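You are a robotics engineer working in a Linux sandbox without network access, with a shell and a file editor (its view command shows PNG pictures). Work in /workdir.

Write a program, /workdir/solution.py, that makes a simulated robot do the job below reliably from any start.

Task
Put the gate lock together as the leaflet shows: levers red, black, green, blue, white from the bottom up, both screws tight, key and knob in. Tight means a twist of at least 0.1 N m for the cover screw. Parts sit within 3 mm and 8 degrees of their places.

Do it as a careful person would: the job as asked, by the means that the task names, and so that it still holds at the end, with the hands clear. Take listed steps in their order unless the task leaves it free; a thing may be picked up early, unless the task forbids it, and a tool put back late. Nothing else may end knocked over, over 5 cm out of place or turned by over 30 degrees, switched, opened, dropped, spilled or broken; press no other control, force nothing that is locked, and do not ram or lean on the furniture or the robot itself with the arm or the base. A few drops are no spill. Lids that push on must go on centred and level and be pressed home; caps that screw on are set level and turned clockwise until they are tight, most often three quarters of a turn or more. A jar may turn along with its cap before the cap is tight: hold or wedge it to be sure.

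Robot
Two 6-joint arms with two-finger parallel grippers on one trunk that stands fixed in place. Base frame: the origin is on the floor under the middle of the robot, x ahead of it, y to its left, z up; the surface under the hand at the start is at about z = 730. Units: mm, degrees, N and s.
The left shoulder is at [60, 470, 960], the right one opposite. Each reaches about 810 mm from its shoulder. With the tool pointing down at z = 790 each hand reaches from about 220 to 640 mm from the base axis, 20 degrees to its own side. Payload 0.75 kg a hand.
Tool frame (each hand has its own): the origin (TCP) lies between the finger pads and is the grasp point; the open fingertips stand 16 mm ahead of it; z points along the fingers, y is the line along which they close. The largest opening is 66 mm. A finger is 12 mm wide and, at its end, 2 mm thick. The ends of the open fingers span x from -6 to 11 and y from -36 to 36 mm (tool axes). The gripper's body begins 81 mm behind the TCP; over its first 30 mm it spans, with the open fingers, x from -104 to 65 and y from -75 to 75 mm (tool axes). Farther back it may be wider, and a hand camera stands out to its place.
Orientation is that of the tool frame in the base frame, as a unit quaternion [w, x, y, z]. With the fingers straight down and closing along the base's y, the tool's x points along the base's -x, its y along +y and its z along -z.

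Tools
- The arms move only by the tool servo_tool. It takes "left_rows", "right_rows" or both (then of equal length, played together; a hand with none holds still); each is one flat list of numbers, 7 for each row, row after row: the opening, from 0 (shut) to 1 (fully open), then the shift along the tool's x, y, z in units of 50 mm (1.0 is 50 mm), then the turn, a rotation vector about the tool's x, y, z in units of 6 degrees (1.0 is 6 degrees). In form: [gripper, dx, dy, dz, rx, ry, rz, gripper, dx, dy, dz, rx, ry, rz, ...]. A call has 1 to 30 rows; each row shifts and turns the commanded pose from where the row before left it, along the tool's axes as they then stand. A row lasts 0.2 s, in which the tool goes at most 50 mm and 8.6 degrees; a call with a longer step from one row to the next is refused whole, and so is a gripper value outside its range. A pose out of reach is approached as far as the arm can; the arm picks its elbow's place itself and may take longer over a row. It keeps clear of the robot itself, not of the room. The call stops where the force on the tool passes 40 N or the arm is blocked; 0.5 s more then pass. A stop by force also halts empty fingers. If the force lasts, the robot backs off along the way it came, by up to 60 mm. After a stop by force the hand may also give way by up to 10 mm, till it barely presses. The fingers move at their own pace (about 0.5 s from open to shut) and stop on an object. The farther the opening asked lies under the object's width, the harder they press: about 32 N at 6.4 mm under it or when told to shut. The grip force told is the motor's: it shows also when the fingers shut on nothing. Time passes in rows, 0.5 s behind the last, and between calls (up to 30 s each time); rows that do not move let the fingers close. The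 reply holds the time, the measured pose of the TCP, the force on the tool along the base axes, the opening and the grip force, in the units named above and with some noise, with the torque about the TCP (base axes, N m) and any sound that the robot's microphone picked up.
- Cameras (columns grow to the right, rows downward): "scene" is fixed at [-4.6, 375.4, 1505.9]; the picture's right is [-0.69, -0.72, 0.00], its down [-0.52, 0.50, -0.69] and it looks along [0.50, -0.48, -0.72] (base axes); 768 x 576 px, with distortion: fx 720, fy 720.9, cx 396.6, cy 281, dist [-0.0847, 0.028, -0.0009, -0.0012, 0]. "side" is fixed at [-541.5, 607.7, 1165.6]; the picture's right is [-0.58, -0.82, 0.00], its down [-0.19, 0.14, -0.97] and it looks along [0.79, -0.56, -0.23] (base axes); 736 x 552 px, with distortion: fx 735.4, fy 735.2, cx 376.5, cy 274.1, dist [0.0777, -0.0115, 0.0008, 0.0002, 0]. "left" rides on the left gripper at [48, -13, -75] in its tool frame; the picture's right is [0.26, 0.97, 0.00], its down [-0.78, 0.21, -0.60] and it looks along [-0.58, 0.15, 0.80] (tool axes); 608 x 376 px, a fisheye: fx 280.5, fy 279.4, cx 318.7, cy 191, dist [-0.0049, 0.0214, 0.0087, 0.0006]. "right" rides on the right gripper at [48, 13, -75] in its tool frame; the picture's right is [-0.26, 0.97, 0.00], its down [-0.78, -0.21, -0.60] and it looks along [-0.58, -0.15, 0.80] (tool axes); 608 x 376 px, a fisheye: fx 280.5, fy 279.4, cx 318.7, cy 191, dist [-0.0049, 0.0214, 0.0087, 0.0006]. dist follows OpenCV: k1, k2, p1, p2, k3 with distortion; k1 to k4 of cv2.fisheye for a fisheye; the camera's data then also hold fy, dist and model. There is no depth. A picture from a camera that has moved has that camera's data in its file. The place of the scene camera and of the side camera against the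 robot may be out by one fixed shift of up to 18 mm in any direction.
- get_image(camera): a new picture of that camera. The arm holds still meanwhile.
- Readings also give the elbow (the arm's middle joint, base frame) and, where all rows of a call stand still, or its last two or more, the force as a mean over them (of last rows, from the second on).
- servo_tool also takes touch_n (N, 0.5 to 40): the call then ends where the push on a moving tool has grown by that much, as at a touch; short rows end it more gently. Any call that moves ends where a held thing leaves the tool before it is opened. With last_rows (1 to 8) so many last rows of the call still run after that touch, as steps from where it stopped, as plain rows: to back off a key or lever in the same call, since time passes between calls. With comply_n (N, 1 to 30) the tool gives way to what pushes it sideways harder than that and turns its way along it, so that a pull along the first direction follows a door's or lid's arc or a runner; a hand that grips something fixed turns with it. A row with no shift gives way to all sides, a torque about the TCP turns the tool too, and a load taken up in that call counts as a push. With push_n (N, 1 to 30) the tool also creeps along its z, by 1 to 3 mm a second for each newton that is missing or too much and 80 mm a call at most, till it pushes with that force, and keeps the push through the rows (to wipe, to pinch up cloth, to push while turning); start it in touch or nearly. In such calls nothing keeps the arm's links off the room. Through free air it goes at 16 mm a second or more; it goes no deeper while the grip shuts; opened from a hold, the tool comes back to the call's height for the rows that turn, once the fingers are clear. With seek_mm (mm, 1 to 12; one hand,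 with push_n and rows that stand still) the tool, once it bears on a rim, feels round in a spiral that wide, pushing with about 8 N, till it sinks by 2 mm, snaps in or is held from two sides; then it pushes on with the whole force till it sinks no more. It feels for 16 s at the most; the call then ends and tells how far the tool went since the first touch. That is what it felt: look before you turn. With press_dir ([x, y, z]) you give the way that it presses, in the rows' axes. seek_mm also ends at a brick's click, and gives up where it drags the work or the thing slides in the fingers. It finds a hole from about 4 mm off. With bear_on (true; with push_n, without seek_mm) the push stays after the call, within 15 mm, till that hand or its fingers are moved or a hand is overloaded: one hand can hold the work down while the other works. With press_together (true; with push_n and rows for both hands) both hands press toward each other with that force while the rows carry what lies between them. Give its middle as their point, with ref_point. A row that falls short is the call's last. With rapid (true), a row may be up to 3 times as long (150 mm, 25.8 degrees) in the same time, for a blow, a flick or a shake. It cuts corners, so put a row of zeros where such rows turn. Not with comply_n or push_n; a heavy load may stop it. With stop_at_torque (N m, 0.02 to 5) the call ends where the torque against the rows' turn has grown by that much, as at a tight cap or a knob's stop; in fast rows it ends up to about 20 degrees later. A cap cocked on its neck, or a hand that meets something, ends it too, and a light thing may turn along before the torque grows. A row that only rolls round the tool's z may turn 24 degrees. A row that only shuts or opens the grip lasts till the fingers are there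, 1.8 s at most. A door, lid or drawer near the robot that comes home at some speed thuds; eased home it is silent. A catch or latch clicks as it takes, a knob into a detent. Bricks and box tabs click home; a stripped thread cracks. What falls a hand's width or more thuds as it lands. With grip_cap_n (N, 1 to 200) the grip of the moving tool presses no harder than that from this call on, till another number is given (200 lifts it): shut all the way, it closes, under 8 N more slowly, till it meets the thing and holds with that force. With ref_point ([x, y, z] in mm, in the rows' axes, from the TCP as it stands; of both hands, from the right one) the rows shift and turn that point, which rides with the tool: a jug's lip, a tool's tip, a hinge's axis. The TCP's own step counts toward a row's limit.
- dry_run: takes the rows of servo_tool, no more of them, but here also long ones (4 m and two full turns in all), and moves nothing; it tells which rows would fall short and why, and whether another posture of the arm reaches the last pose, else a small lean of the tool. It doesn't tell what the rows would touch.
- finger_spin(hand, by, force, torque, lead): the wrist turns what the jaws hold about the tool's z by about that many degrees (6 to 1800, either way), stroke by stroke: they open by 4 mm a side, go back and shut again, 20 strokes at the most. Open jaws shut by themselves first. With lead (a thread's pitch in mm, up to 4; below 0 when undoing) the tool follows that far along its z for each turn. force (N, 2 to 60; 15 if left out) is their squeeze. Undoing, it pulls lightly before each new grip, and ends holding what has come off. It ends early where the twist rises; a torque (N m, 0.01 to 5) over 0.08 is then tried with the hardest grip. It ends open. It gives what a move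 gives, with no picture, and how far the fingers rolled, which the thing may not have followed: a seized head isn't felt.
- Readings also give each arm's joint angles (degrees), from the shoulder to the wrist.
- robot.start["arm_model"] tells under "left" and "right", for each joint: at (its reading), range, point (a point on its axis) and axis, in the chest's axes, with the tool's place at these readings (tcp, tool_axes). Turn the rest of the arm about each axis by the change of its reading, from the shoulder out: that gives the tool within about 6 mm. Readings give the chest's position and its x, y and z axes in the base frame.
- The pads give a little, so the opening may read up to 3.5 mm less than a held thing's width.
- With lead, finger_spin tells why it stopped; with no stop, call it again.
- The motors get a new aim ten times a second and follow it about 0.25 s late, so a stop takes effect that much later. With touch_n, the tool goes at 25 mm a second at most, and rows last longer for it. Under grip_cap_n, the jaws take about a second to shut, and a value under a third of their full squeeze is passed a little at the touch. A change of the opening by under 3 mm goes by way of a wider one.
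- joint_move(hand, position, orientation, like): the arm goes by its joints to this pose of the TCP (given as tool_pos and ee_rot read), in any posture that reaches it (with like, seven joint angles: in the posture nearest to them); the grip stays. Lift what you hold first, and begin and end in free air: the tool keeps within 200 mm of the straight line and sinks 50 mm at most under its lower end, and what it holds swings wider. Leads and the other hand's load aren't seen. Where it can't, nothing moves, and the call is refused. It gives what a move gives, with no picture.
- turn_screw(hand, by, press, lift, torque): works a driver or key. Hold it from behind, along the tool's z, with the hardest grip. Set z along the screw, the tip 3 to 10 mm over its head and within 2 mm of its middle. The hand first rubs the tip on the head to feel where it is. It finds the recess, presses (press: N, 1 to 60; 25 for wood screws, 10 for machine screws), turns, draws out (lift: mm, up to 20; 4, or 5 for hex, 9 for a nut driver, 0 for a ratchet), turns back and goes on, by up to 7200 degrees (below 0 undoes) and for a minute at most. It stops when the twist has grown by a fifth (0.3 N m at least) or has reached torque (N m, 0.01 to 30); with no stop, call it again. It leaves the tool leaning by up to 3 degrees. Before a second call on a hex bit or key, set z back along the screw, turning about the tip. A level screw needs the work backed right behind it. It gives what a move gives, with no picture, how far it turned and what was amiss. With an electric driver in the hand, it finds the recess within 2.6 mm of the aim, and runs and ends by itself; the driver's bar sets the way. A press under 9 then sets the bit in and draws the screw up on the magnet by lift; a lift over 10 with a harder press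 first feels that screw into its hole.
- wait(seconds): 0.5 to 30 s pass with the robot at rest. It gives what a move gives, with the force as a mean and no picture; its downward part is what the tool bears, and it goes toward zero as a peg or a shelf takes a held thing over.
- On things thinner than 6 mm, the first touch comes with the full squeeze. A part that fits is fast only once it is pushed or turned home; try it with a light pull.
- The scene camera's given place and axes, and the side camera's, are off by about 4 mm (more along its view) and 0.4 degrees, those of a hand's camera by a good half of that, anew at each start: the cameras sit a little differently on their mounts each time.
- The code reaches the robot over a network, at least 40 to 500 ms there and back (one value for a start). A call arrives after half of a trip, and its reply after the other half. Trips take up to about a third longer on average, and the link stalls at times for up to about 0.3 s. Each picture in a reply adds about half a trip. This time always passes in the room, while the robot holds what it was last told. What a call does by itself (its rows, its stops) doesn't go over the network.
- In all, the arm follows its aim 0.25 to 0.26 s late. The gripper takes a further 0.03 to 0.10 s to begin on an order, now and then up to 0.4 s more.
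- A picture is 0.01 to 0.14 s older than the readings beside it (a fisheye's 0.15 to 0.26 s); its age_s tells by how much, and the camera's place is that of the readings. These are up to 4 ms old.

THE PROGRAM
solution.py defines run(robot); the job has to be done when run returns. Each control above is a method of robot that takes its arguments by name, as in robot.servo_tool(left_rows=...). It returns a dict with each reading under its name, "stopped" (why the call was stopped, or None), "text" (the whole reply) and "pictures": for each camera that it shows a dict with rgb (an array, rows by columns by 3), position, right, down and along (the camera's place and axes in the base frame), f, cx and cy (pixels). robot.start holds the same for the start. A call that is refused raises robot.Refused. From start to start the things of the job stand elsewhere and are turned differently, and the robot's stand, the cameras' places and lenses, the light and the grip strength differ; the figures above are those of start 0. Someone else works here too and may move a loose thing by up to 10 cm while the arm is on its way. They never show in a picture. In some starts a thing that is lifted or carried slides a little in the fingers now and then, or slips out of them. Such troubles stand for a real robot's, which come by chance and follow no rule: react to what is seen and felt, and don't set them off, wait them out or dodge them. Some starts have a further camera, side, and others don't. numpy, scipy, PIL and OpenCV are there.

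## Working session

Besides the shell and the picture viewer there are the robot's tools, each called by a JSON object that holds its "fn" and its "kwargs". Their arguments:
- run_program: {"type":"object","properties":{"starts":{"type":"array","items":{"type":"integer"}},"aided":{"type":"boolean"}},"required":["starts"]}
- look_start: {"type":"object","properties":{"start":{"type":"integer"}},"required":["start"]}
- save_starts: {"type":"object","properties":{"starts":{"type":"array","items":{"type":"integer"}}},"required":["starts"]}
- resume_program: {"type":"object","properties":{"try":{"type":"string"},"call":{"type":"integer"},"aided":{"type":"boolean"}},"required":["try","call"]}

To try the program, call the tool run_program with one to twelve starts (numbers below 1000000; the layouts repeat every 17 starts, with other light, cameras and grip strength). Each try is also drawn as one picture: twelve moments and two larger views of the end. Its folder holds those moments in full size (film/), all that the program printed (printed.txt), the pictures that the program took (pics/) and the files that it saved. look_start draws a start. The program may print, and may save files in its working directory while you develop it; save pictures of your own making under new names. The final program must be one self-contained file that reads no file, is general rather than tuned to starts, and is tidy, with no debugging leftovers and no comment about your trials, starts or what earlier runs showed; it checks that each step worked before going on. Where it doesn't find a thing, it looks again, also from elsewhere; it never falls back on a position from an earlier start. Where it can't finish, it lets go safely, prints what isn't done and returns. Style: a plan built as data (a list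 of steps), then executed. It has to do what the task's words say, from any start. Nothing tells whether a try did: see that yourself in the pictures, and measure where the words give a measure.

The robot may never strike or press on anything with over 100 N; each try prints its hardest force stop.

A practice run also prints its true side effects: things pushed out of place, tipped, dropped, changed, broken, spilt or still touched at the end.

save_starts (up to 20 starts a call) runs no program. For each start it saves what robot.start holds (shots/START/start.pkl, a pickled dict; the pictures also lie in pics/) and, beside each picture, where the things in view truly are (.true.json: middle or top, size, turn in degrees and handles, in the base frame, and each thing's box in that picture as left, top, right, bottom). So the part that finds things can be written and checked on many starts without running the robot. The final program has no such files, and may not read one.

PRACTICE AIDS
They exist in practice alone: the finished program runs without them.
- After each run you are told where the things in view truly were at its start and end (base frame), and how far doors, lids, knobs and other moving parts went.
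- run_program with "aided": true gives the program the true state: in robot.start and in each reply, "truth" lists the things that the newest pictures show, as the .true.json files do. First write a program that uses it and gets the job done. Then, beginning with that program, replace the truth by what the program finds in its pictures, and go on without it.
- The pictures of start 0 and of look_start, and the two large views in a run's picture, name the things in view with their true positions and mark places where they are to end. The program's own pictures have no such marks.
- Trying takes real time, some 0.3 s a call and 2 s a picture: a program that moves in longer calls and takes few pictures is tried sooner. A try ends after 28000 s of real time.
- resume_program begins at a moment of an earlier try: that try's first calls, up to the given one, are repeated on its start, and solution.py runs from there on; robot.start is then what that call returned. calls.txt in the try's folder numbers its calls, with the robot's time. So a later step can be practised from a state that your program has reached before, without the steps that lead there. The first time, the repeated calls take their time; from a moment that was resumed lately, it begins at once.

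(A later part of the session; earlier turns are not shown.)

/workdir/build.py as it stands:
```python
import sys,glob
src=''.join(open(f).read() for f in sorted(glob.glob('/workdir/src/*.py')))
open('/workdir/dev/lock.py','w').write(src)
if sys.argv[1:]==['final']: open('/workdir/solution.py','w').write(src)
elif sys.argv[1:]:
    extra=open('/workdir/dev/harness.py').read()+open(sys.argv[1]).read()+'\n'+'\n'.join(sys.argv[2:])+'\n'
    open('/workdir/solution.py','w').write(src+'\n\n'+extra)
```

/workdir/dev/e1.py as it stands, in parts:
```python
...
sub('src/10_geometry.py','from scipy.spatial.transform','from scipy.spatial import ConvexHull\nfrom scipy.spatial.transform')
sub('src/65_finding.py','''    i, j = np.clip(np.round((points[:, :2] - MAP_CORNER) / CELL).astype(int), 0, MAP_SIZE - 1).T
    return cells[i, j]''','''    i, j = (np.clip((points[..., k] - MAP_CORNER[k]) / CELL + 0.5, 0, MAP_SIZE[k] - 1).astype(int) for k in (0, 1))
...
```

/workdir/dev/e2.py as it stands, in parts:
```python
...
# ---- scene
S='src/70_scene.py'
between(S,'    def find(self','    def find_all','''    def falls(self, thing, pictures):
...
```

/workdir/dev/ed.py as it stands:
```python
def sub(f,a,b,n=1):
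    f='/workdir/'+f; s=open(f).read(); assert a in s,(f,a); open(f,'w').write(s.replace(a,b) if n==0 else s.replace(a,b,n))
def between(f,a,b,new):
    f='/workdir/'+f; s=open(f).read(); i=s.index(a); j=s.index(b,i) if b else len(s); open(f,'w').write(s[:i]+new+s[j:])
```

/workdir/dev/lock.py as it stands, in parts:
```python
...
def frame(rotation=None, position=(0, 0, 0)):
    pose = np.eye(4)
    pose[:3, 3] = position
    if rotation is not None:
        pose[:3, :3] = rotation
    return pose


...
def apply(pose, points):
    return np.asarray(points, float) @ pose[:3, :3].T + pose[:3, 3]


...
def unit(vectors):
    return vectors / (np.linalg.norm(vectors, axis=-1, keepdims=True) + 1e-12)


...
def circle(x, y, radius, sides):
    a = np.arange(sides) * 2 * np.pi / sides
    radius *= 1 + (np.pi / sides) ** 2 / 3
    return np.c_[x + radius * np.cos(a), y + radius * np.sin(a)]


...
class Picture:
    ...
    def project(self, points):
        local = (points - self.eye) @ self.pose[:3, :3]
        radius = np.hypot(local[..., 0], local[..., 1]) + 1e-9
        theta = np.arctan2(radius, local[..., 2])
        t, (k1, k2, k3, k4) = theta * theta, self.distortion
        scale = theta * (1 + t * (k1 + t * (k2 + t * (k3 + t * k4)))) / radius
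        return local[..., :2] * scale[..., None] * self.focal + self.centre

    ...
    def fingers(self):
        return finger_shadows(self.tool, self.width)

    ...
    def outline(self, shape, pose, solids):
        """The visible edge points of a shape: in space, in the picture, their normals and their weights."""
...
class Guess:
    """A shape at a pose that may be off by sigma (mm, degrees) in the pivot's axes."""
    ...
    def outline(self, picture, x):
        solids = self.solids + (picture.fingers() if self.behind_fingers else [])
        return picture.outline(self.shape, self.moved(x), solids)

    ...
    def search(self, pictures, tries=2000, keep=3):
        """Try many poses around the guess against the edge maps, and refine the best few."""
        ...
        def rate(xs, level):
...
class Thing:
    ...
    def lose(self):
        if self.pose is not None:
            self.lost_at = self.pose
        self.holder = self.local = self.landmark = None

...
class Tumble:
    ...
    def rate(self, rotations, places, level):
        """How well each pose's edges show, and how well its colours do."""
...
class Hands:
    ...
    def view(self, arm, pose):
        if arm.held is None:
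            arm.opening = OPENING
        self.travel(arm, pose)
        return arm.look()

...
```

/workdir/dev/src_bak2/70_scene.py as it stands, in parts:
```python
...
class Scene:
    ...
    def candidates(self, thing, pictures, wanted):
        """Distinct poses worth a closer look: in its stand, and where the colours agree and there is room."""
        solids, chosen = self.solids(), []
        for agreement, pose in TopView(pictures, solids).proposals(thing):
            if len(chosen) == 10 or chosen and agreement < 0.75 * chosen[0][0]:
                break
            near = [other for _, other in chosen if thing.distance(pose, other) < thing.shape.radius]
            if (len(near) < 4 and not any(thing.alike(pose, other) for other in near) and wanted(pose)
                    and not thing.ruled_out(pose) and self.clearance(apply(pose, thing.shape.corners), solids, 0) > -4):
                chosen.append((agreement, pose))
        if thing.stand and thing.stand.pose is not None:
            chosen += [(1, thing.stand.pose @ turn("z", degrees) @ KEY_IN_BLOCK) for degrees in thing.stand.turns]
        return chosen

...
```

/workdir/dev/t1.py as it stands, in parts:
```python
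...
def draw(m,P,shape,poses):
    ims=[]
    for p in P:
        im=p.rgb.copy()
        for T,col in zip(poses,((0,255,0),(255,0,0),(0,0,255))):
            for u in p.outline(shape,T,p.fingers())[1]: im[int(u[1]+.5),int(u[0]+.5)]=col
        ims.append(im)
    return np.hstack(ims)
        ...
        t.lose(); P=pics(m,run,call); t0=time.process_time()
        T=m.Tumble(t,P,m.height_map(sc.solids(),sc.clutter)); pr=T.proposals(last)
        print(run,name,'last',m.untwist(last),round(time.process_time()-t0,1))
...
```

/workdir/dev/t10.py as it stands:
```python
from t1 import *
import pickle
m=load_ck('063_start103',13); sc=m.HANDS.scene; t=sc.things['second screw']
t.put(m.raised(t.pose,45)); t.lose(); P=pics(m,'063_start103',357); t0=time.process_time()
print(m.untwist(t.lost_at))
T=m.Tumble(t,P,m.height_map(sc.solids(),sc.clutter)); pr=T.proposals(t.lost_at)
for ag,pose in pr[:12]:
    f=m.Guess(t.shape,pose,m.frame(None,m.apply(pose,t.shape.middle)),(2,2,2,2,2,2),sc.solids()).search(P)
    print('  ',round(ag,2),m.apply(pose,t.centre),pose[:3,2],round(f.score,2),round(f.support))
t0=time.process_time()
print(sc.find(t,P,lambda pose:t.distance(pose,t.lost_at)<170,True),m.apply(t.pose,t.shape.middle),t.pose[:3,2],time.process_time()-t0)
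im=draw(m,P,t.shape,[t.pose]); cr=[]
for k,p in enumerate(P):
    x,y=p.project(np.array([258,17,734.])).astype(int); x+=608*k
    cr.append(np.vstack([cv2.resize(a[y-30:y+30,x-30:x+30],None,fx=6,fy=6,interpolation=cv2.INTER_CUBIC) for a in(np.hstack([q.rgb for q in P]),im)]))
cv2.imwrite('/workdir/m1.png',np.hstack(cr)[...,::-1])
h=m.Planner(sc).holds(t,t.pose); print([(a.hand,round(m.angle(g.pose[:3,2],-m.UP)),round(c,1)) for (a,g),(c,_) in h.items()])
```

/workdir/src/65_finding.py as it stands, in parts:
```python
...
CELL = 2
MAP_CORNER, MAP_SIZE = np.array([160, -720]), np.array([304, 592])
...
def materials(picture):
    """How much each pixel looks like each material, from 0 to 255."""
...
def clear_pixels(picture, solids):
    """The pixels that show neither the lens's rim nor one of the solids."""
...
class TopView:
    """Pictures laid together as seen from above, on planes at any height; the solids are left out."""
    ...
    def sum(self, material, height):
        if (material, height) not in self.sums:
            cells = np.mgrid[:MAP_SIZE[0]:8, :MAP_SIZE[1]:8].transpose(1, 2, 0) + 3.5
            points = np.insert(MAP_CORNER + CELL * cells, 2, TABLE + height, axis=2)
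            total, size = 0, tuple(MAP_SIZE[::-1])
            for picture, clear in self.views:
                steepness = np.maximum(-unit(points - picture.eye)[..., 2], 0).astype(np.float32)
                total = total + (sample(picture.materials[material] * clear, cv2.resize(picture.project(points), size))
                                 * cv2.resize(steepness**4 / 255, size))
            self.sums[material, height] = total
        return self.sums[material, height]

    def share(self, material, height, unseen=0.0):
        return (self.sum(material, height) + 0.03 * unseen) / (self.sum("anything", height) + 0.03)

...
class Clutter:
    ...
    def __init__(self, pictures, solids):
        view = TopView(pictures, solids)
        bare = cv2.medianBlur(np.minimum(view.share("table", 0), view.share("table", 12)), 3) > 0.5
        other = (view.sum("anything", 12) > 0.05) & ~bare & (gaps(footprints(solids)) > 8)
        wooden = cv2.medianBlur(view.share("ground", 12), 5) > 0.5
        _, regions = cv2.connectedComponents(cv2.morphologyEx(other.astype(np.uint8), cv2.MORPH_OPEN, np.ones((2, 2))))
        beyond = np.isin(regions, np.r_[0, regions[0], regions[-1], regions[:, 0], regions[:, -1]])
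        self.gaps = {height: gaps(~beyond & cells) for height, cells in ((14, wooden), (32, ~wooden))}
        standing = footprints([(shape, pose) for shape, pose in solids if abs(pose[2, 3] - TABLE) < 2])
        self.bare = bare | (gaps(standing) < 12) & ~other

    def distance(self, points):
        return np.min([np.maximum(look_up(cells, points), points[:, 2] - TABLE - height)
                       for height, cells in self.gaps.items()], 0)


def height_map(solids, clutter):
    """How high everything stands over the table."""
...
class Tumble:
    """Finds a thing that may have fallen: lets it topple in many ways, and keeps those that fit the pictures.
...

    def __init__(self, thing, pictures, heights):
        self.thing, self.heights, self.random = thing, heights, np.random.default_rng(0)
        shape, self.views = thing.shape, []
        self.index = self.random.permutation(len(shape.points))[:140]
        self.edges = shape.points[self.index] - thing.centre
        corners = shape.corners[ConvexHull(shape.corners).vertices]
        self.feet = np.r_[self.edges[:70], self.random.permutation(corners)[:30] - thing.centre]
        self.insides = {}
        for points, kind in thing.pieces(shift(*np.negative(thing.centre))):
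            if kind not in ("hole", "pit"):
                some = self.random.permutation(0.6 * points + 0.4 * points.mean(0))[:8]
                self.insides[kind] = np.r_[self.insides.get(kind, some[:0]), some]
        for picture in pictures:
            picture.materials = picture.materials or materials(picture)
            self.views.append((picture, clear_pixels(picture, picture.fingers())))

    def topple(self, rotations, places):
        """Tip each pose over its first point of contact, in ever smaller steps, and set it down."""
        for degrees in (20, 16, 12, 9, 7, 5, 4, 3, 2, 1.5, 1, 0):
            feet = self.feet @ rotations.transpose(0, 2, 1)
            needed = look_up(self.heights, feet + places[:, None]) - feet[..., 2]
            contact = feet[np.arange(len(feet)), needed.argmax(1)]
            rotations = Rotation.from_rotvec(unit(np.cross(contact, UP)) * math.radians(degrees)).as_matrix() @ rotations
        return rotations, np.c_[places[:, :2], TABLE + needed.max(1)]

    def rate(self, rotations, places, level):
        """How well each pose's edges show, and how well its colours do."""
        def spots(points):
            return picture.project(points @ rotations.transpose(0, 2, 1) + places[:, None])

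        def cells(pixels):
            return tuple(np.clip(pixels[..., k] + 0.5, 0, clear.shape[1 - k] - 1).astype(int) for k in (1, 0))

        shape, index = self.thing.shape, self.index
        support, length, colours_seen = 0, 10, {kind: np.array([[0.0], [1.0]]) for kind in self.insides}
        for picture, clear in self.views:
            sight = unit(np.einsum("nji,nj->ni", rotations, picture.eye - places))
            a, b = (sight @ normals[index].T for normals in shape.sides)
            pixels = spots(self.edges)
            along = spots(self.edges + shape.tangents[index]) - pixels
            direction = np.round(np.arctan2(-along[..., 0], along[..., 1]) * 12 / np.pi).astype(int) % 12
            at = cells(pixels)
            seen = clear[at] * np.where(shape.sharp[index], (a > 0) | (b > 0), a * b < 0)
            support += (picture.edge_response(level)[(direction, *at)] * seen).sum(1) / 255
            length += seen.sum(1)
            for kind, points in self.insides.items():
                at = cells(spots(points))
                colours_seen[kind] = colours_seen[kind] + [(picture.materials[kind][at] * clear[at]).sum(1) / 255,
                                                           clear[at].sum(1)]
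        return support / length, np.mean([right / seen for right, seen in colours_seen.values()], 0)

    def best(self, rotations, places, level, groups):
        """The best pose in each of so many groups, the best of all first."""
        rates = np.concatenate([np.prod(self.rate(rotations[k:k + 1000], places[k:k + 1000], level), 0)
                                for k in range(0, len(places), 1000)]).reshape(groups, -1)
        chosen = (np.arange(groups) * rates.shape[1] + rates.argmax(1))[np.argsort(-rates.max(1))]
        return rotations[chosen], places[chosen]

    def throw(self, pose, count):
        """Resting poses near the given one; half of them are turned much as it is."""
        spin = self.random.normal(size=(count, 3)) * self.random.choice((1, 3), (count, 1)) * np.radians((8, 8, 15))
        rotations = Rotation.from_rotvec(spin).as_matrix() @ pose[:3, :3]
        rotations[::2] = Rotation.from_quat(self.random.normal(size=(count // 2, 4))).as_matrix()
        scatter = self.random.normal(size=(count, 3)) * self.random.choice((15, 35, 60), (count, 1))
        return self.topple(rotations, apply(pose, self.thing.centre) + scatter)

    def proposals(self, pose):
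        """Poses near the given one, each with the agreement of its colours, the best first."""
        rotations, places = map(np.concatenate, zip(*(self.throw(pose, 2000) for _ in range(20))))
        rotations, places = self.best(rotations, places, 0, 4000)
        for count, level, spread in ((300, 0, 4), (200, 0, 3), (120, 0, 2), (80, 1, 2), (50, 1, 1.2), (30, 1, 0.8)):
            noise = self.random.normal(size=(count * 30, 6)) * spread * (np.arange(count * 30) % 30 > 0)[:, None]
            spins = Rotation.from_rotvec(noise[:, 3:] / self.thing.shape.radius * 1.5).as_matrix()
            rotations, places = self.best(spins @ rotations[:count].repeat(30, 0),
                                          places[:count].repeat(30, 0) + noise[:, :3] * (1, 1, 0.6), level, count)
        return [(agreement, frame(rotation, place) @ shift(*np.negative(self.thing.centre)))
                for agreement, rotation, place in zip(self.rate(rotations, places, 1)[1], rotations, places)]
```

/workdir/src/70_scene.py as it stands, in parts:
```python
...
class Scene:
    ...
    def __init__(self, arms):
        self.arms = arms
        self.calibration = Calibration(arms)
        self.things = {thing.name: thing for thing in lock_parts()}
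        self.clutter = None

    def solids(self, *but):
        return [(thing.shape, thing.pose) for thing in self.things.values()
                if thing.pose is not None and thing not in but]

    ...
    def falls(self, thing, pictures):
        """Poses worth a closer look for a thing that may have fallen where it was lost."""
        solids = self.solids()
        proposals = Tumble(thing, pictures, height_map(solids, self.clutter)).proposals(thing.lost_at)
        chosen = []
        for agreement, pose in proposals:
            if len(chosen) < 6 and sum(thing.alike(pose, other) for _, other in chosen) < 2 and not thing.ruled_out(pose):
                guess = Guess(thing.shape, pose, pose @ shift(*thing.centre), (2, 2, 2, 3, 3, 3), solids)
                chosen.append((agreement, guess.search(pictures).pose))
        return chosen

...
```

View /workdir/m1.png

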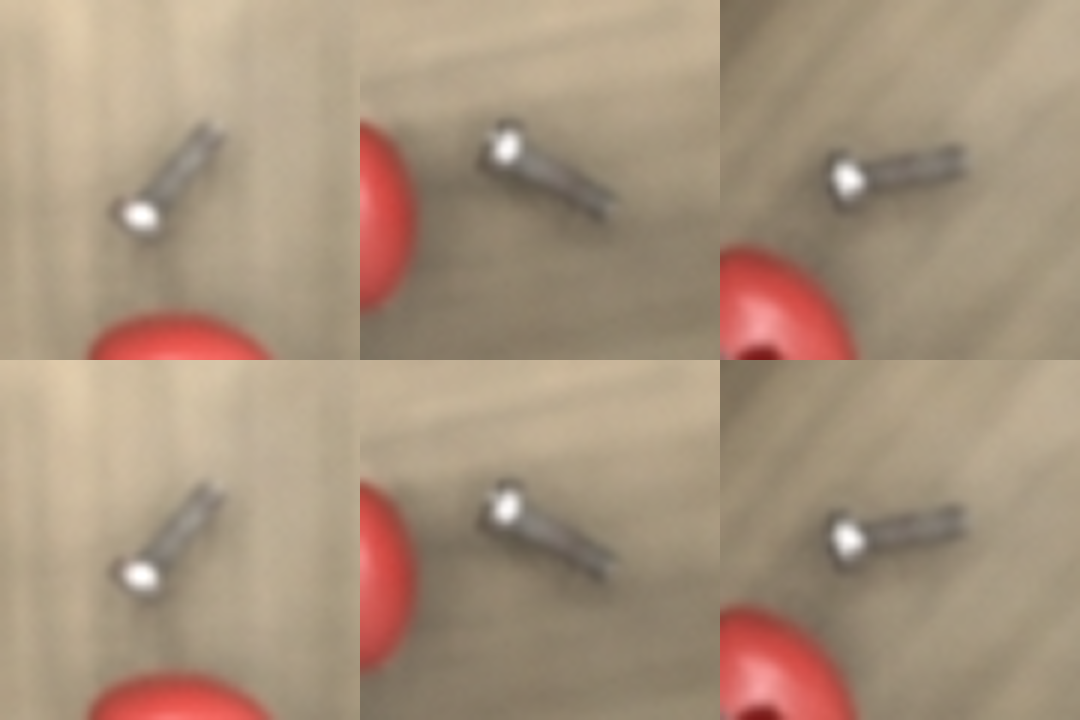

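```bash
cd /workdir; cat src/30_vision.py
```

```text
# ---------------------------------------------------------------- pictures and edge fitting

TRUST = 0.15    # the weight of a pixel's length of edge; it is low as the errors along an edge go together


def sample(image, pixels):
    pixels = pixels.astype(np.float32)
    return cv2.remap(image, pixels[..., 0], pixels[..., 1], cv2.INTER_LINEAR, borderMode=cv2.BORDER_REPLICATE)


class Picture:
    """A fisheye picture from a hand, with the arm's state when it was taken."""

    def __init__(self, arm, data):
        self.arm, self.q, self.width = arm, arm.q.copy(), arm.width
        self.data, self.rgb = data, data["rgb"]
        self.focal, self.centre = np.array([data["f"], data["fy"]]), np.array([data["cx"], data["cy"]])
        self.distortion = data["dist"]
        self.image = cv2.GaussianBlur(np.sqrt(self.rgb.astype(np.float32) + 6) * 16, (0, 0), 0.6)
        self.responses = self.materials = None
        self.update()

    def update(self):
        """Take over the arm's newest calibration."""
        self.tool = self.arm.true_pose(self.q)
        self.pose = self.tool @ self.arm.mount
        self.eye = self.pose[:3, 3]

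    def project(self, points):
        local = (points - self.eye) @ self.pose[:3, :3]
        radius = np.hypot(local[..., 0], local[..., 1]) + 1e-9
        theta = np.arctan2(radius, local[..., 2])
        t, (k1, k2, k3, k4) = theta * theta, self.distortion
        scale = theta * (1 + t * (k1 + t * (k2 + t * (k3 + t * k4)))) / radius
        return local[..., :2] * scale[..., None] * self.focal + self.centre

    def rays(self, pixels):
        flat = (pixels - self.centre) / self.focal
        radius = np.linalg.norm(flat, axis=-1) + 1e-9
        grid = np.linspace(0, 1.4, 60)
        theta = np.interp(radius, grid * np.polyval([*self.distortion[::-1], 1], grid * grid), grid)
        local = np.concatenate([flat * (np.sin(theta) / radius)[..., None], np.cos(theta)[..., None]], -1)
        return local @ self.pose[:3, :3].T

    def inside(self, pixels):
        height, width = self.rgb.shape[:2]
        u, v = pixels[..., 0], pixels[..., 1]
        return (u > 3) & (u < width - 4) & (v > 3) & (v < height - 4) & (np.hypot(u - width / 2, v - height / 2) < 295)

    def fingers(self):
        return finger_shadows(self.tool, self.width)

    def hidden(self, points, solids):
        """Which points lie behind one of the (shape, pose) pairs."""
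        covered = np.zeros(len(points), bool)
        for shape, pose in solids:
            eye, local = apply(inv(pose), self.eye), apply(inv(pose), points)
            rays, middle = unit(local - eye), shape.middle - eye
            near = ~covered & (np.linalg.norm(np.cross(rays, middle), axis=1) < shape.radius)
            if near.any():
                covered[near] = shape.hides(eye, local[near])
        return covered

    def outline(self, shape, pose, solids):
        """The visible edge points of a shape: in space, in the picture, their normals and their weights."""
        index = shape.seen_edges(apply(inv(pose), self.eye))
        index = index[(shape.lengths[index] > 0) & self.inside(self.project(apply(pose, shape.points[index])))]
        index = index[~self.hidden(apply(pose, shape.points[index]), solids)]
        points = apply(pose, shape.points[index])
        pixels = self.project(points)
        along = (self.project(points + 0.1 * shape.tangents[index] @ pose[:3, :3].T) - pixels) * 10
        weights = np.minimum(np.linalg.norm(along, axis=1) * shape.lengths[index], 4)
        return points, pixels, unit(along)[:, ::-1] * (1, -1), weights

    def gradients(self, points, pivot):
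        """How the points move in the picture with a twist about the pivot: n x 2 x 6."""
        pixels = self.project(points)
        moves = np.stack([(self.project(points + 0.01 * axis) - pixels) * 100 for axis in pivot[:3, :3].T], -1)
        return np.concatenate([moves, np.radians(np.cross(apply(inv(pivot), points)[:, None], moves))], -1)

    def nearest_edges(self, pixels, normals, reach):
        """For each point, how far along its normal the likeliest edge lies, and how clear it is."""
        steps = np.arange(-reach - 1.5, reach + 1.51, 0.5)
        lines = pixels[:, None] + normals[:, None] * steps[:, None]
        along = normals[:, None, ::-1] * (1, -1)
        profile = sum(sample(self.image, lines + k * along) for k in (-1, 0, 1)) / 3
        slope = np.linalg.norm(profile[:, 2:] - profile[:, :-2], axis=2) / math.sqrt(3)
        before, here, after, steps = slope[:, :-2], slope[:, 1:-1], slope[:, 2:], steps[2:-2]
        peak = (here >= after) & (here > before) & (here > 1.25)
        best = (peak * (here / (here + 5)) ** 2 * np.exp(-0.5 * (steps / (0.6 * reach)) ** 2)).argmax(1)
        at = np.arange(len(pixels)), best
        a, b, c = before[at], here[at], after[at]
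        return steps[best] + 0.5 * np.clip(0.5 * (a - c) / (a - 2 * b + c - 1e-6), -1, 1), peak[at] * b * b / (b * b + 6)

    def edge_response(self, level):
        """Edge strength (0 to 255) in twelve directions, spread widely (level 0) to not at all (level 2)."""
        if self.responses is None:
            gx, gy = (cv2.Sobel(self.image, cv2.CV_32F, *d, scale=1 / 8) for d in ((1, 0), (0, 1)))
            mean = np.full((1, 3), 1 / 3)
            cos, sin = cv2.transform(gx * gx - gy * gy, mean), cv2.transform(2 * gx * gy, mean)
            size = cv2.magnitude(cos, sin) + 1e-6
            maps = [(255 * np.maximum(cos * math.cos(a) + sin * math.sin(a), 0) ** 2 / (size * (size + 9))).astype(np.uint8)
                    for a in np.arange(12) * np.pi / 6]
            self.responses = [np.stack([cv2.GaussianBlur(cv2.dilate(m, np.ones((r + 1, r + 1))), (0, 0), 0.5 + r / 2)
                                        for m in maps]) for r in (4, 2, 0)]
        return self.responses[level]


@dataclass
class Fit:
    pose: np.ndarray
    length: float = 1.0             # of the model's visible edges, in pixels
    support: float = 0.0            # the part of that length which the pictures bear out
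    information: np.ndarray = None  # about the shape's own axes

    @property
    def score(self):
        return self.support / self.length


@dataclass
class Guess:
    """A shape at a pose that may be off by sigma (mm, degrees) in the pivot's axes."""
    shape: Shape
    pose: np.ndarray
    pivot: np.ndarray
    sigma: tuple
    solids: list = field(default_factory=list)
    behind_fingers: bool = True

    def moved(self, x):
        return self.pivot @ twist(x) @ inv(self.pivot) @ self.pose

    def outline(self, picture, x):
        solids = self.solids + (picture.fingers() if self.behind_fingers else [])
        return picture.outline(self.shape, self.moved(x), solids)

    def refine(self, pictures, x=np.zeros(6), reaches=(4, 3, 2, 2)):
        """Pull the model's edges onto the nearest ones in the pictures."""
        prior = np.diag(1 / np.array(self.sigma, float) ** 2)
        for reach in reaches:
            rows = []
            for picture in pictures:
                points, pixels, normals, lengths = self.outline(picture, x)
                if len(points) >= 8:
                    pivot = frame(self.pivot[:3, :3], apply(self.pivot, x[:3]))
                    slopes = np.einsum("nk,nkj->nj", normals, picture.gradients(points, pivot))
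                    rows.append((slopes, lengths, *picture.nearest_edges(pixels, normals, reach)))
            if not rows:
                return Fit(self.pose)
            slopes, lengths, offsets, clarity = map(np.concatenate, zip(*rows))
            step = np.zeros(6)
            for width in (0.7, 0.45, 0.3):
                misfit = (offsets - slopes @ step) / (width * reach)
                weights = TRUST * clarity * lengths * (2 / reach / (1 + misfit**2)) ** 2
                information = slopes.T @ (slopes * weights[:, None])
                step = np.linalg.solve(information + prior, slopes.T @ (weights * offsets) - prior @ x)
            x = np.r_[x[:3] + step[:3], untwist(twist(step) @ twist(x))[3:]]
        support = clarity * lengths @ np.exp(-0.5 * ((offsets - slopes @ step) / 0.6) ** 2)
        carry = adjoint(inv(pivot) @ self.moved(x))
        return Fit(self.moved(x), lengths.sum(), support, carry.T @ information @ carry)

    def search(self, pictures, tries=2000, keep=3):
        """Try many poses around the guess against the edge maps, and refine the best few."""
        random, sigma = np.random.default_rng(0), np.array(self.sigma, float)
        views, metric = [], np.zeros((6, 6))
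        for picture in pictures:
            points, pixels, normals, lengths = self.outline(picture, np.zeros(6))
            if len(points) >= 8:
                some = random.permutation(len(points))[:max(60, 160 // len(pictures))]
                moves, normals = picture.gradients(points[some], self.pivot), normals[some]
                direction = np.round(np.arctan2(normals[:, 1], normals[:, 0]) * 12 / np.pi).astype(int) % 12
                views.append((picture, pixels[some] + 0.5, moves, direction, lengths[some] * len(points) / len(some)))
                slopes = np.einsum("nk,nkj->nj", normals, moves)
                metric += slopes.T @ slopes / len(some)
        if not views:
            return Fit(self.pose)
        metric /= len(views)

        def rate(xs, level):
            total = 0
            for picture, pixels, moves, direction, lengths in views:
                response = picture.edge_response(level)
                u, v = (np.clip(pixels[:, k] + xs @ moves[:, k].T, 0, response.shape[2 - k] - 1).astype(int)
                        for k in (0, 1))
                total = total + response[direction, v, u] @ lengths / 255
            return total / sum(view[4].sum() for view in views) - 0.004 * ((xs / sigma) ** 2).sum(1)

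        xs = random.normal(size=(tries, 6)) * sigma
        xs[0] = 0
        xs = xs[np.argsort(-rate(xs, 0))[:40]]
        for level, spread in ((0, 3), (0, 2), (1, 1.5), (1, 1), (2, 0.6)):
            scatter = np.linalg.cholesky(np.linalg.inv(metric * 3 / spread**2 + np.diag(2 / sigma**2)))
            near = xs[:, None] + random.normal(size=(len(xs), 40, 6)) @ scatter.T
            near[:, 0] = xs
            rates = rate(near.reshape(-1, 6), level).reshape(len(xs), -1)
            xs = near[np.arange(len(xs)), rates.argmax(1)][np.argsort(-rates.max(1))]
        distinct = []
        for x in xs:
            if all((x - other) @ metric @ (x - other) > 2 for other in distinct):
                distinct.append(x)
        return max((self.refine(pictures, x) for x in distinct[:keep]), key=lambda fit: fit.score)

    def search_twice(self, picture, wider, margin=0.03):
        """The fit near the guess, unless a wider search finds a clearly better one; few edges tell less."""
        near = self.search([picture])
        far = replace(self, sigma=np.hypot(self.sigma, wider)).search([picture])
        better = far.score > near.score + margin + 16 / (far.support + 1) and far.support > near.support
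        return far if better else near
```

```bash
cd /workdir/dev; cat > tmp_e.py <<'EOF'
from ed import *
F='src/65_finding.py'
sub(F,'''    def __init__(self, thing, pictures, heights):
        self.thing, self.heights, self.random = thing, heights, np.random.default_rng(0)
        shape, self.views = thing.shape, []
''','''    def __init__(self, thing, pictures, solids, clutter):
        self.thing, self.heights, self.random = thing, height_map(solids, clutter), np.random.default_rng(0)
        self.last_seen, shape, self.views = apply(thing.lost_at, thing.centre), thing.shape, []
''')
between(F,'''        for picture in pictures:
            picture.materials = picture.materials or materials(picture)
            self.views.append((picture, clear_pixels(picture, picture.fingers())))
''','''    def topple(''','''        view = TopView(pictures, solids)
        self.changed = np.argwhere((view.share("ground", 4, 1) < 0.6) & clutter.bare) * CELL + MAP_CORNER
        for picture, beside in view.views:
            clear = clear_pixels(picture, picture.fingers() + [solid for solid in solids if solid[0].radius < 25])
            unexplained = np.ones_like(clear)
            for solid in solids:
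                for pixel in picture.outline(*solid, [])[1]:
                    cv2.circle(unexplained, tuple(pixel.round().astype(int)), 3, 0, -1)
            self.views.append((picture, clear, clear * unexplained, clear * (0.7 + 0.3 * beside)))

    def nearness(self, places):
        return 1 / (1 + (np.linalg.norm(places[:, :2] - self.last_seen[:2], axis=1) / 200) ** 2)

''')
sub(F,"for picture, clear in self.views:\n            sight","for picture, clear, unexplained, telling in self.views:\n            sight")
sub(F,"seen = clear[at] * np.where","seen = unexplained[at] * np.where")
sub(F,"(picture.materials[kind][at] * clear[at])","(picture.materials[kind][at] * telling[at])")
sub(F,'''for k in range(0, len(places), 1000)]).reshape(groups, -1)
''','''for k in range(0, len(places), 1000)])
        rates = (rates * self.nearness(places)).reshape(groups, -1)
''')
between(F,'''    def throw(self''','''        for count, level, spread in''','''    def throw(self, count):
        """Resting poses around where it was last seen or where the table has changed; half are turned as it was."""
        spin = self.random.normal(size=(count, 3)) * self.random.choice((1, 3), (count, 1)) * np.radians((8, 8, 15))
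        rotations = Rotation.from_rotvec(spin).as_matrix() @ self.thing.lost_at[:3, :3]
        rotations[::2] = Rotation.from_quat(self.random.normal(size=(count // 2, 4))).as_matrix()
        places = self.last_seen + self.random.normal(size=(count, 3)) * self.random.choice((15, 35, 60), (count, 1))
        if len(self.changed):
            chances = self.nearness(self.changed) ** 6
            places[:count // 3, :2] = self.random.choice(self.changed, count // 3, p=chances / chances.sum())
        return self.topple(rotations, places)

    def proposals(self):
        """Poses, each with the agreement of its colours, the best first."""
        rotations, places = map(np.concatenate, zip(*(self.throw(2000) for _ in range(20))))
        rotations, places = self.best(rotations, places, 0, 4000)
''')
sub(F,'''            noise = self.random.normal(size=(count * 30, 6)) * spread * (np.arange(count * 30) % 30 > 0)[:, None]
''','''            spread *= min(1, self.thing.shape.radius / 35)
            noise = self.random.normal(size=(count * 30, 6)) * spread * (np.arange(count * 30) % 30 > 0)[:, None]
''')
sub('src/70_scene.py','''        solids = self.solids()
        proposals = Tumble(thing, pictures, height_map(solids, self.clutter)).proposals(thing.lost_at)
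        chosen = []
        for agreement, pose in proposals:''','''        solids, chosen = self.solids(), []
        for agreement, pose in Tumble(thing, pictures, solids, self.clutter).proposals():''')
sub('dev/t10.py',"m.height_map(sc.solids(),sc.clutter)); pr=T.proposals(t.lost_at)","sc.solids(),sc.clutter); pr=T.proposals(); print(len(T.changed))")
sub('dev/t1.py',"t.lose(); P=","t.lose(); t.lost_at=last; P=")
sub('dev/t1.py',"m.height_map(sc.solids(),sc.clutter)); pr=T.proposals(last)","sc.solids(),sc.clutter); pr=T.proposals()")
sub('dev/t1.py',"pr[:8]","pr[:3]")
EOF
python3 tmp_e.py; cd ..; python3 build.py; cd dev; (OMP_NUM_THREADS=1 python3 t1.py > /tmp/t1.txt 2>&1 &) ; OMP_NUM_THREADS=1 python3 t10.py; sleep 25; cat /tmp/t1.txt
```

```text
[268.73  35.88 774.99   0.     0.    -0.02]
413
   0.86 [250.72  12.5  738.46] [ 0.   -0.02 -1.  ] 0.46 109
   0.83 [250.2   11.67 738.98] [-0.03 -0.12 -0.99] 0.44 110
   0.86 [250.73  12.37 736.85] [ 0.01 -0.03 -1.  ] 0.46 111
   0.83 [250.52  12.2  739.36] [-0.05 -0.1  -0.99] 0.46 110
   0.83 [250.74  12.81 738.05] [-0.02 -0.   -1.  ] 0.45 110
   0.85 [250.15  12.03 738.76] [-0.03 -0.07 -1.  ] 0.48 111
   0.83 [250.31  11.85 738.68] [-0.03 -0.09 -1.  ] 0.46 111
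   0.83 [250.25  12.42 739.47] [-0.03 -0.01 -1.  ] 0.46 109
   0.84 [250.21  12.   738.75] [-0.04 -0.1  -0.99] 0.46 112
   0.82 [250.41  12.31 737.39] [-0.03 -0.1  -0.99] 0.46 111
   0.83 [250.39  12.22 739.08] [-0.04 -0.07 -1.  ] 0.48 111
   0.86 [250.87  12.06 738.94] [-0.04 -0.06 -1.  ] 0.49 110
True [250.43  12.01 741.47] [-0.   -0.03 -1.  ] 11.512150465
[]
061_start86 bolt last [408.05 -95.22 793.78   3.4   -1.48 -85.94] 10.1
   0.74 [ 408.69 -101.32  753.5   -37.76   30.06  -94.85] 0.61 1349 [ 408.91 -102.    751.86  -38.68   32.46  -93.71]
   0.74 [ 408.47 -100.69  751.85  -35.17   29.65  -93.17] 0.57 1252 [ 408.31 -101.99  751.35  -35.07   29.42  -93.16]
   0.73 [ 407.85 -101.42  754.32  -38.12   30.94  -93.93] 0.61 1345 [ 408.85 -101.99  752.02  -38.72   32.63  -93.67]
061_start90 bolt last [ 402.4  -158.9   754.2     6.18   -5.12  -84.72] 10.2
   0.86 [ 379.37 -295.24  745.02   71.58   73.     70.24] 0.51 405 [ 378.45 -294.23  744.57   71.57   71.83   69.73]
   0.97 [ 405.82 -294.87  740.73  -66.74  -76.42   66.9 ] 0.49 492 [ 405.17 -294.56  741.43  -66.45  -74.53   68.38]
   0.88 [ 379.95 -293.18  741.05   76.42   68.61   73.45] 0.45 375 [ 378.08 -294.21  740.99   76.44   68.27   74.34]
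061_start90 cover last [ 396.78 -130.37  790.96    4.04   -1.74  -86.22] 11.4
   0.64 [ 393.86 -131.92  759.04    0.67    4.6   -89.03] 0.67 2051 [ 394.38 -129.3   764.07   -1.62   -1.58  -88.09]
   0.64 [ 393.66 -132.17  759.8    -0.41    2.97  -89.39] 0.68 2061 [ 394.43 -129.28  764.29   -1.58   -1.86  -88.03]
   0.64 [ 393.67 -132.05  758.7    -0.83    3.67  -89.7 ] 0.67 2042 [ 394.39 -129.29  764.07   -1.67   -1.61  -88.1 ]
061_start92 cover last [ 406.11 -210.05  756.73   -9.24  -16.   -158.45] 10.9
   0.92 [ 420.93 -237.32  747.98   -2.96   25.98 -162.69] 0.63 2047 [ 420.78 -237.07  747.68   -3.41   26.28 -162.4 ]
   0.92 [ 421.   -237.39  747.52   -3.55   24.85 -162.7 ] 0.63 2048 [ 420.79 -237.08  747.64   -3.42   26.26 -162.41]
   0.92 [ 420.68 -237.11  747.35   -1.85   25.48 -162.02] 0.63 2044 [ 420.77 -237.08  747.63   -3.36   26.26 -162.4 ]
```

```bash
cd /workdir/dev; cat >> t10.py <<'EOF'
import numpy as np
from scipy.spatial.transform import Rotation as Ro
z=m.unit(np.array([-15.5,-9.5,2.5])); x=m.unit(np.cross(z,m.UP)); R=np.array([x,np.cross(z,x),z]).T
pose=m.frame(R,np.array([258,17,734.])-12*z)
f=m.Guess(t.shape,pose,m.frame(None,m.apply(pose,t.shape.middle)),(2,2,1,4,4,8),sc.solids(t)).search(P); print('true',f.score,f.support,m.apply(f.pose,t.centre),f.pose[:3,2])
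for ps in (f.pose,pr[0][1]):
    for lv in (0,1): print(T.rate(ps[None,:3,:3],m.apply(ps,t.centre)[None],lv))
im=draw(m,P,t.shape,[f.pose]); cr=[]
for k,p in enumerate(P):
    x,y=p.project(np.array([258,17,734.])).astype(int); x+=608*k
    cr.append(np.vstack([cv2.resize(a[y-30:y+30,x-30:x+30],None,fx=5,fy=5,interpolation=cv2.INTER_NEAREST) for a in(np.hstack([np.dstack([q.materials['steel'],q.materials['ground'],v[2]*120]) for q,v in zip(P,T.views)]),im)]))
cv2.imwrite('/workdir/m2.png',np.hstack(cr)[...,::-1])
EOF
cp ../m1.png ../m3.png; OMP_NUM_THREADS=1 python3 t10.py | tail -5; awk '/^STEP 1 /,/^STEP 2 /' ../runs/061_start90/dbg.txt | grep -v '#' | cut -c1-170 | head -40
```

```text
true 0.32466398197765556 73.44406649357329 [254.76  16.75 734.37] [-0.83 -0.54  0.13]
(array([0.56]), array([0.34]))
(array([0.45]), array([0.34]))
(array([0.67]), array([0.86]))
(array([0.61]), array([0.86]))
STEP 1 put the bolt in call 20 t 31.4 wall 289
  move right lean 20 w 25 cost 2.7 True [ 379.36 -348.17  730.  ] [ 398.59 -161.38  734.  ]
  approach 20 [ 1.84 -0.46  1.94] [0.03 0.02 0.21]
  approach 5 [ 0.61 -0.79 -0.49] [ 0.15 -0.1  -0.05]
  lower [-0.3  -0.5   0.15] [0.8 1.3 1.2]
  reach [-0.3  -0.5   0.15]
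  grip right 0 -> 25.4 33.2
  move right lean 39 w 25 cost 0.8 True [ 377.6  -337.36  778.05] [ 398.59 -161.38  734.  ]
  !! servo_tool 30 stopped in row 1 (right hand): the held thing left the tool; the commanded pose is now the measured one ["right joints allow a turn about the tool's z 
  SETBACK 30 stopped in row 1 (right hand): the held thing left the tool; the commanded pose is now the measured one
  find bolt True [ 378.02 -348.14  730.      0.      0.    -83.1 ]
  move right lean 20 w 25 cost 2.7 True [ 378.02 -348.14  730.  ] [ 398.59 -161.38  734.  ]
  approach 20 [0.63 0.59 0.43] [ 0.27 -0.02  0.16]
  approach 5 [-0.17  0.69 -0.06] [-0.03 -0.22 -0.02]
  lower [-0.47 -0.34  0.6 ] [ 0.4 -0.5  1.9]
  reach [-0.47 -0.34  0.6 ]
  grip right 0 -> 25.7 32.9
  move right lean 21 w 25 cost 0.7 True [ 376.58 -348.04  772.34] [ 398.59 -161.38  734.  ]
  !! servo_tool 47 stopped in row 7 (right hand): the held thing left the tool; the commanded pose is now the measured one ["right joints allow a turn about the tool's z 
  SETBACK 47 stopped in row 7 (right hand): the held thing left the tool; the commanded pose is now the measured one
  find bolt True [ 393.21 -295.12  730.      0.      0.    -87.34]
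  move right lean 20 w 25 cost 2.5 True [ 393.21 -295.12  730.  ] [ 398.28 -161.44  734.  ]
  approach 20 [-0.17 -0.11  0.74] [ 0.29  0.05 -0.25]
  approach 5 [ 0.28 -1.41 -0.95] [-0.21  0.02  0.27]
  lower [ 0.57 -0.6  -0.54] [ 1.8 -0.4  1.1]
  reach [ 0.57 -0.6  -0.54]
  grip right 0 -> 25.6 33.0
  move right lean 20 w 25 cost 0.7 True [ 392.05 -295.1   773.46] [ 398.28 -161.44  734.  ]
  aim [ 1.15 -3.37 56.26  3.05  1.01 -0.02]
  approach 15 [ 0.56 -0.59 -0.34] [-0.24  0.11  0.07]
  aim [-0.77  0.33 45.31  2.32  0.96 -0.09]
  approach 5 [ 0.32  1.06 -0.4 ] [-0.04 -0.01 -0.06]
  approach 5 [-0.35 -0.3   0.23] [ 0.12 -0.08  0.15]
  lineup [ 0.09 -0.09  0.12] [-2.9 -2.6 -3.2] [ 48.  41.  82. -18.  72. -41.]
  lower [-0.03  0.5   0.3 ] [ 1.2  0.3 -2.4]
  lower [-0.03  0.5   0.3 ] [ 1.2  0.3 -2.4]
  aim [-1.24 -0.13 -0.15  0.32  0.11  0.09]
  aim [-0.67  0.18 -0.65  0.08  0.46  0.18]
  aim [-1.04 -0.28  0.    0.09  0.34  0.09]
  aim [-1.01 -0.25 -0.23 -0.12  0.15  0.07]
```

View /workdir/m2.png

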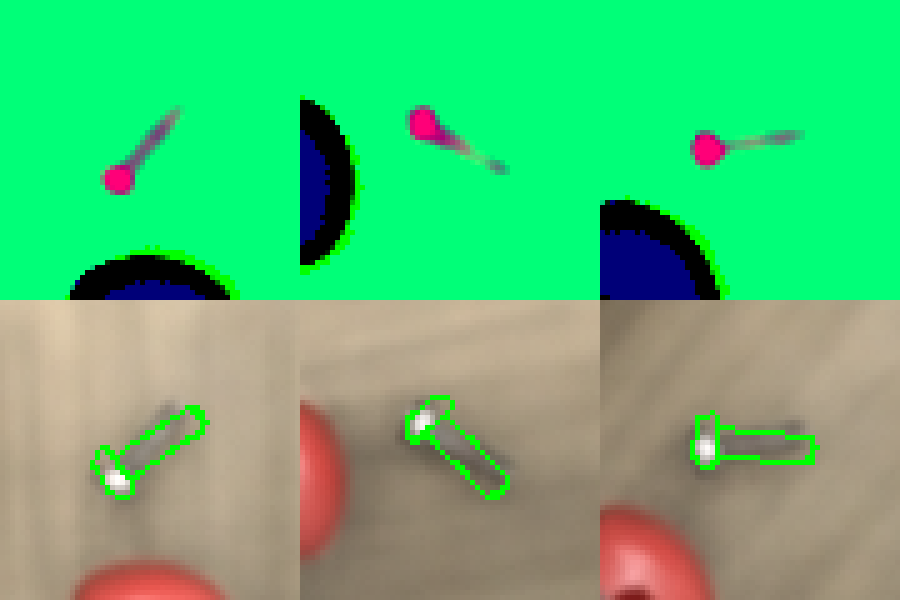

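View /workdir/m3.png

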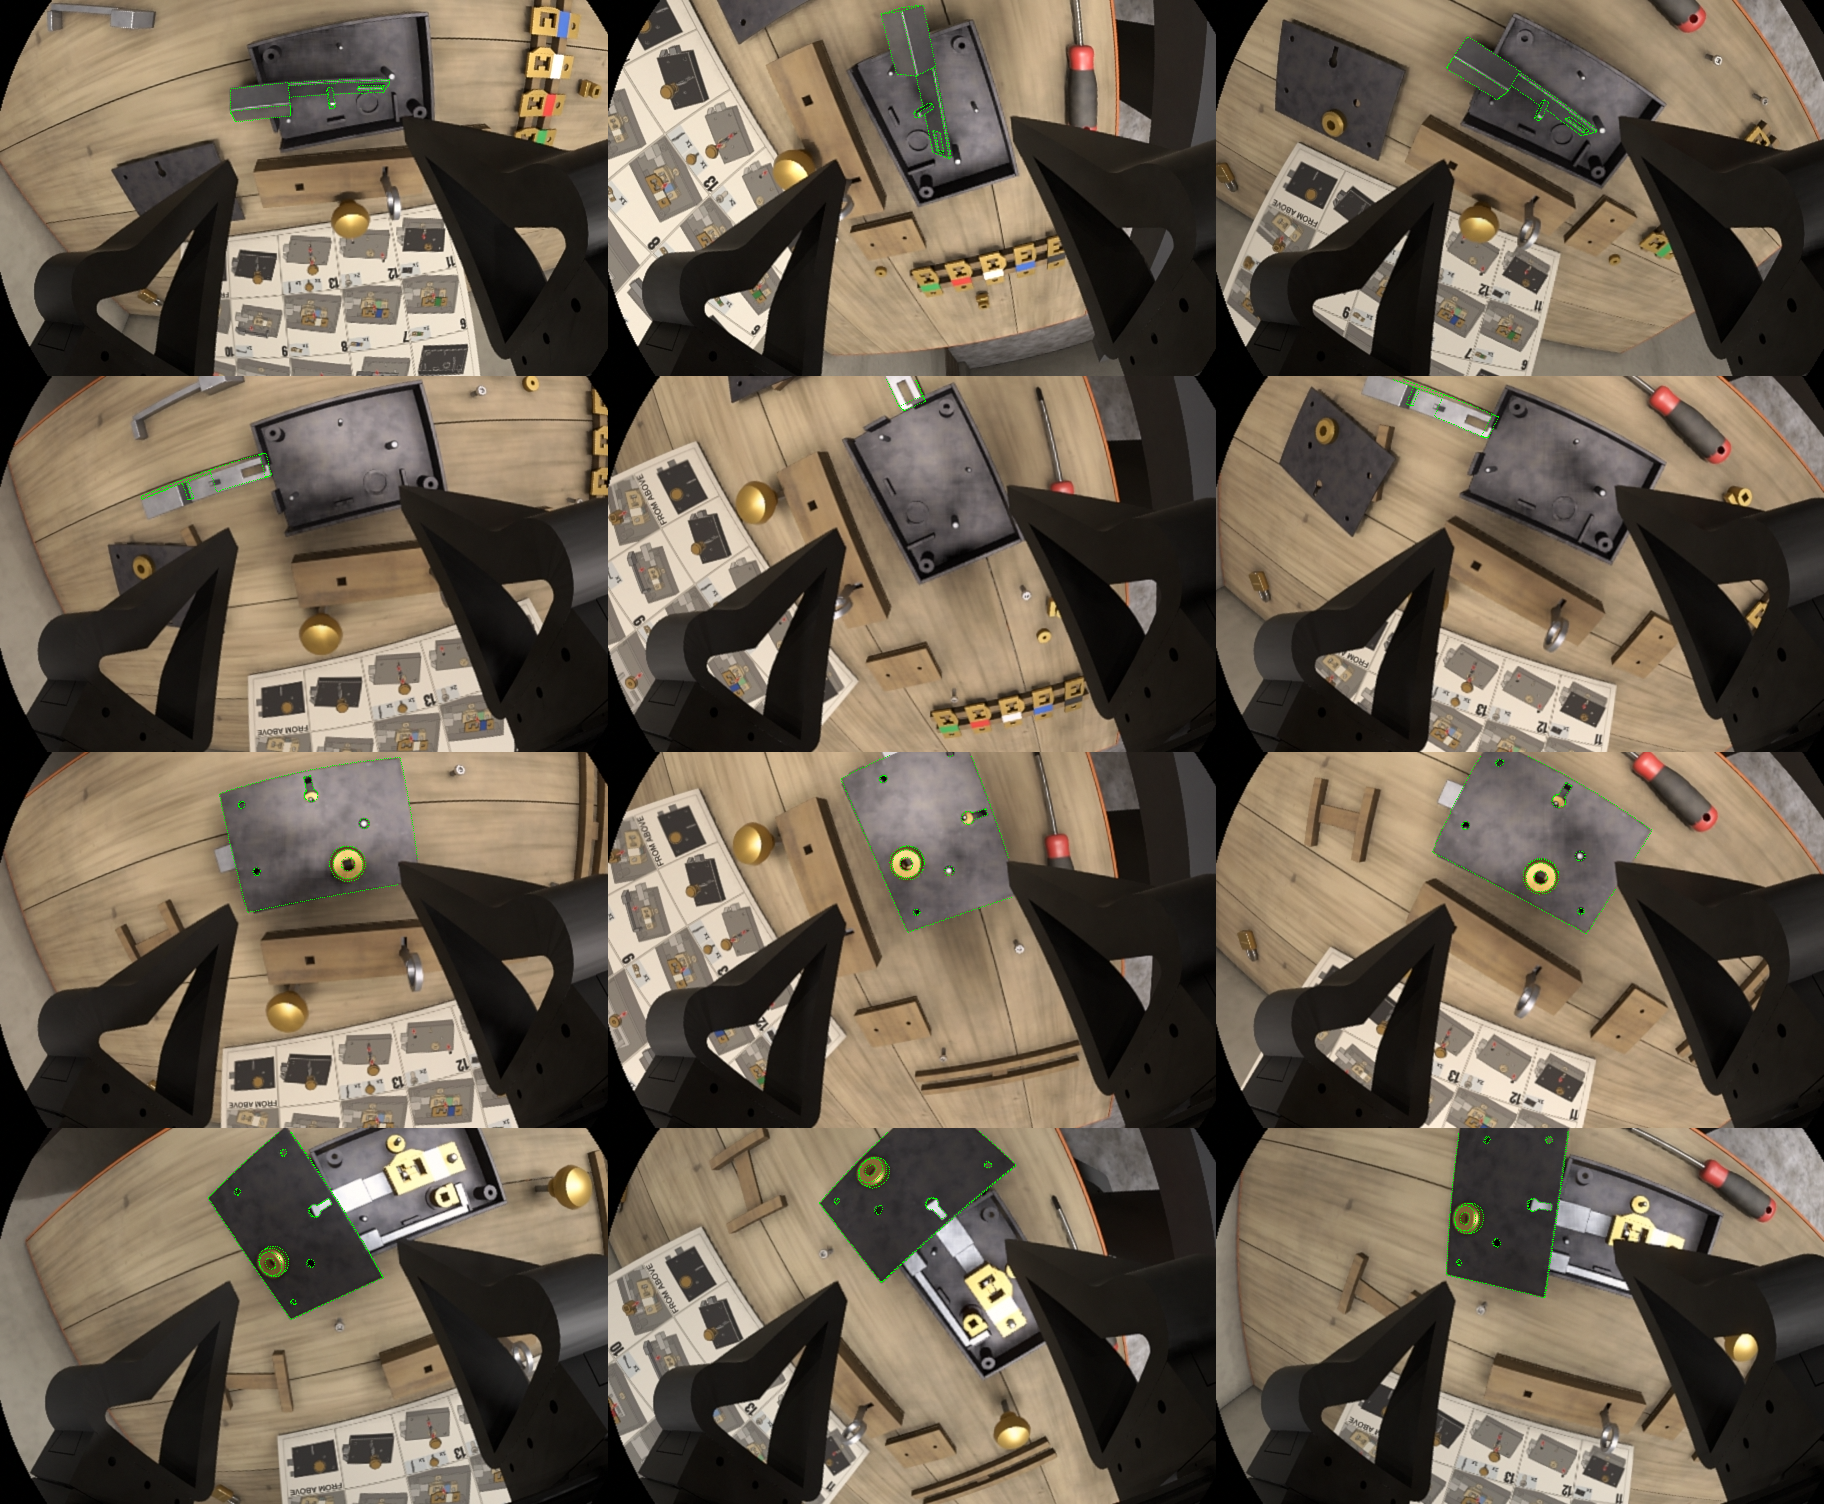

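```bash
cd /workdir/dev; cat > tmp_e.py <<'EOF'
from ed import *
F='src/65_finding.py'
sub(F,'''        rates = (rates * self.nearness(places)).reshape(groups, -1)
''','''        rates = (rates * self.nearness(places) * (rotations[:, 2, 2] > -0.5)).reshape(groups, -1)
''')
sub(F,'"""The best pose in each of so many groups, the best of all first."""','"""The best pose that isn\'t upside down in each of so many groups, the best of all first."""')
sub('dev/t10.py',"[-15.5,-9.5,2.5]","[-12.5,-12.5,2.5]")
sub('dev/t10.py',"pr[:12]","pr[:30:3]")
EOF
python3 tmp_e.py; cd ..; python3 build.py; cd dev;  OMP_NUM_THREADS=1 python3 t10.py
```

```text
[268.73  35.88 774.99   0.     0.    -0.02]
413
   0.59 [254.43  16.97 733.56] [-0.58 -0.66  0.47] 0.44 93
   0.59 [254.68  17.04 735.85] [-0.6  -0.65  0.46] 0.46 99
   0.58 [254.37  16.89 734.19] [-0.61 -0.67  0.43] 0.52 111
   0.59 [254.48  16.81 734.5 ] [-0.57 -0.69  0.44] 0.51 108
   0.59 [254.5   17.   734.13] [-0.58 -0.69  0.44] 0.5 106
   0.58 [254.29  16.54 733.53] [-0.56 -0.64  0.52] 0.39 81
   0.57 [254.43  16.51 734.52] [-0.6  -0.64  0.48] 0.42 88
   0.58 [254.55  16.71 735.4 ] [-0.59 -0.64  0.5 ] 0.41 88
   0.57 [254.84  16.36 732.8 ] [-0.61 -0.66  0.44] 0.47 101
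   0.58 [254.45  16.78 732.94] [-0.62 -0.67  0.4 ] 0.53 114
True [255.02  17.67 734.76] [-0.6  -0.68  0.41] 11.432448868
[]
true 0.4301700590028456 97.03462997701584 [254.2   16.39 734.42] [-0.67 -0.72  0.15]
(array([0.61]), array([0.46]))
(array([0.52]), array([0.46]))
(array([0.64]), array([0.59]))
(array([0.58]), array([0.59]))
```

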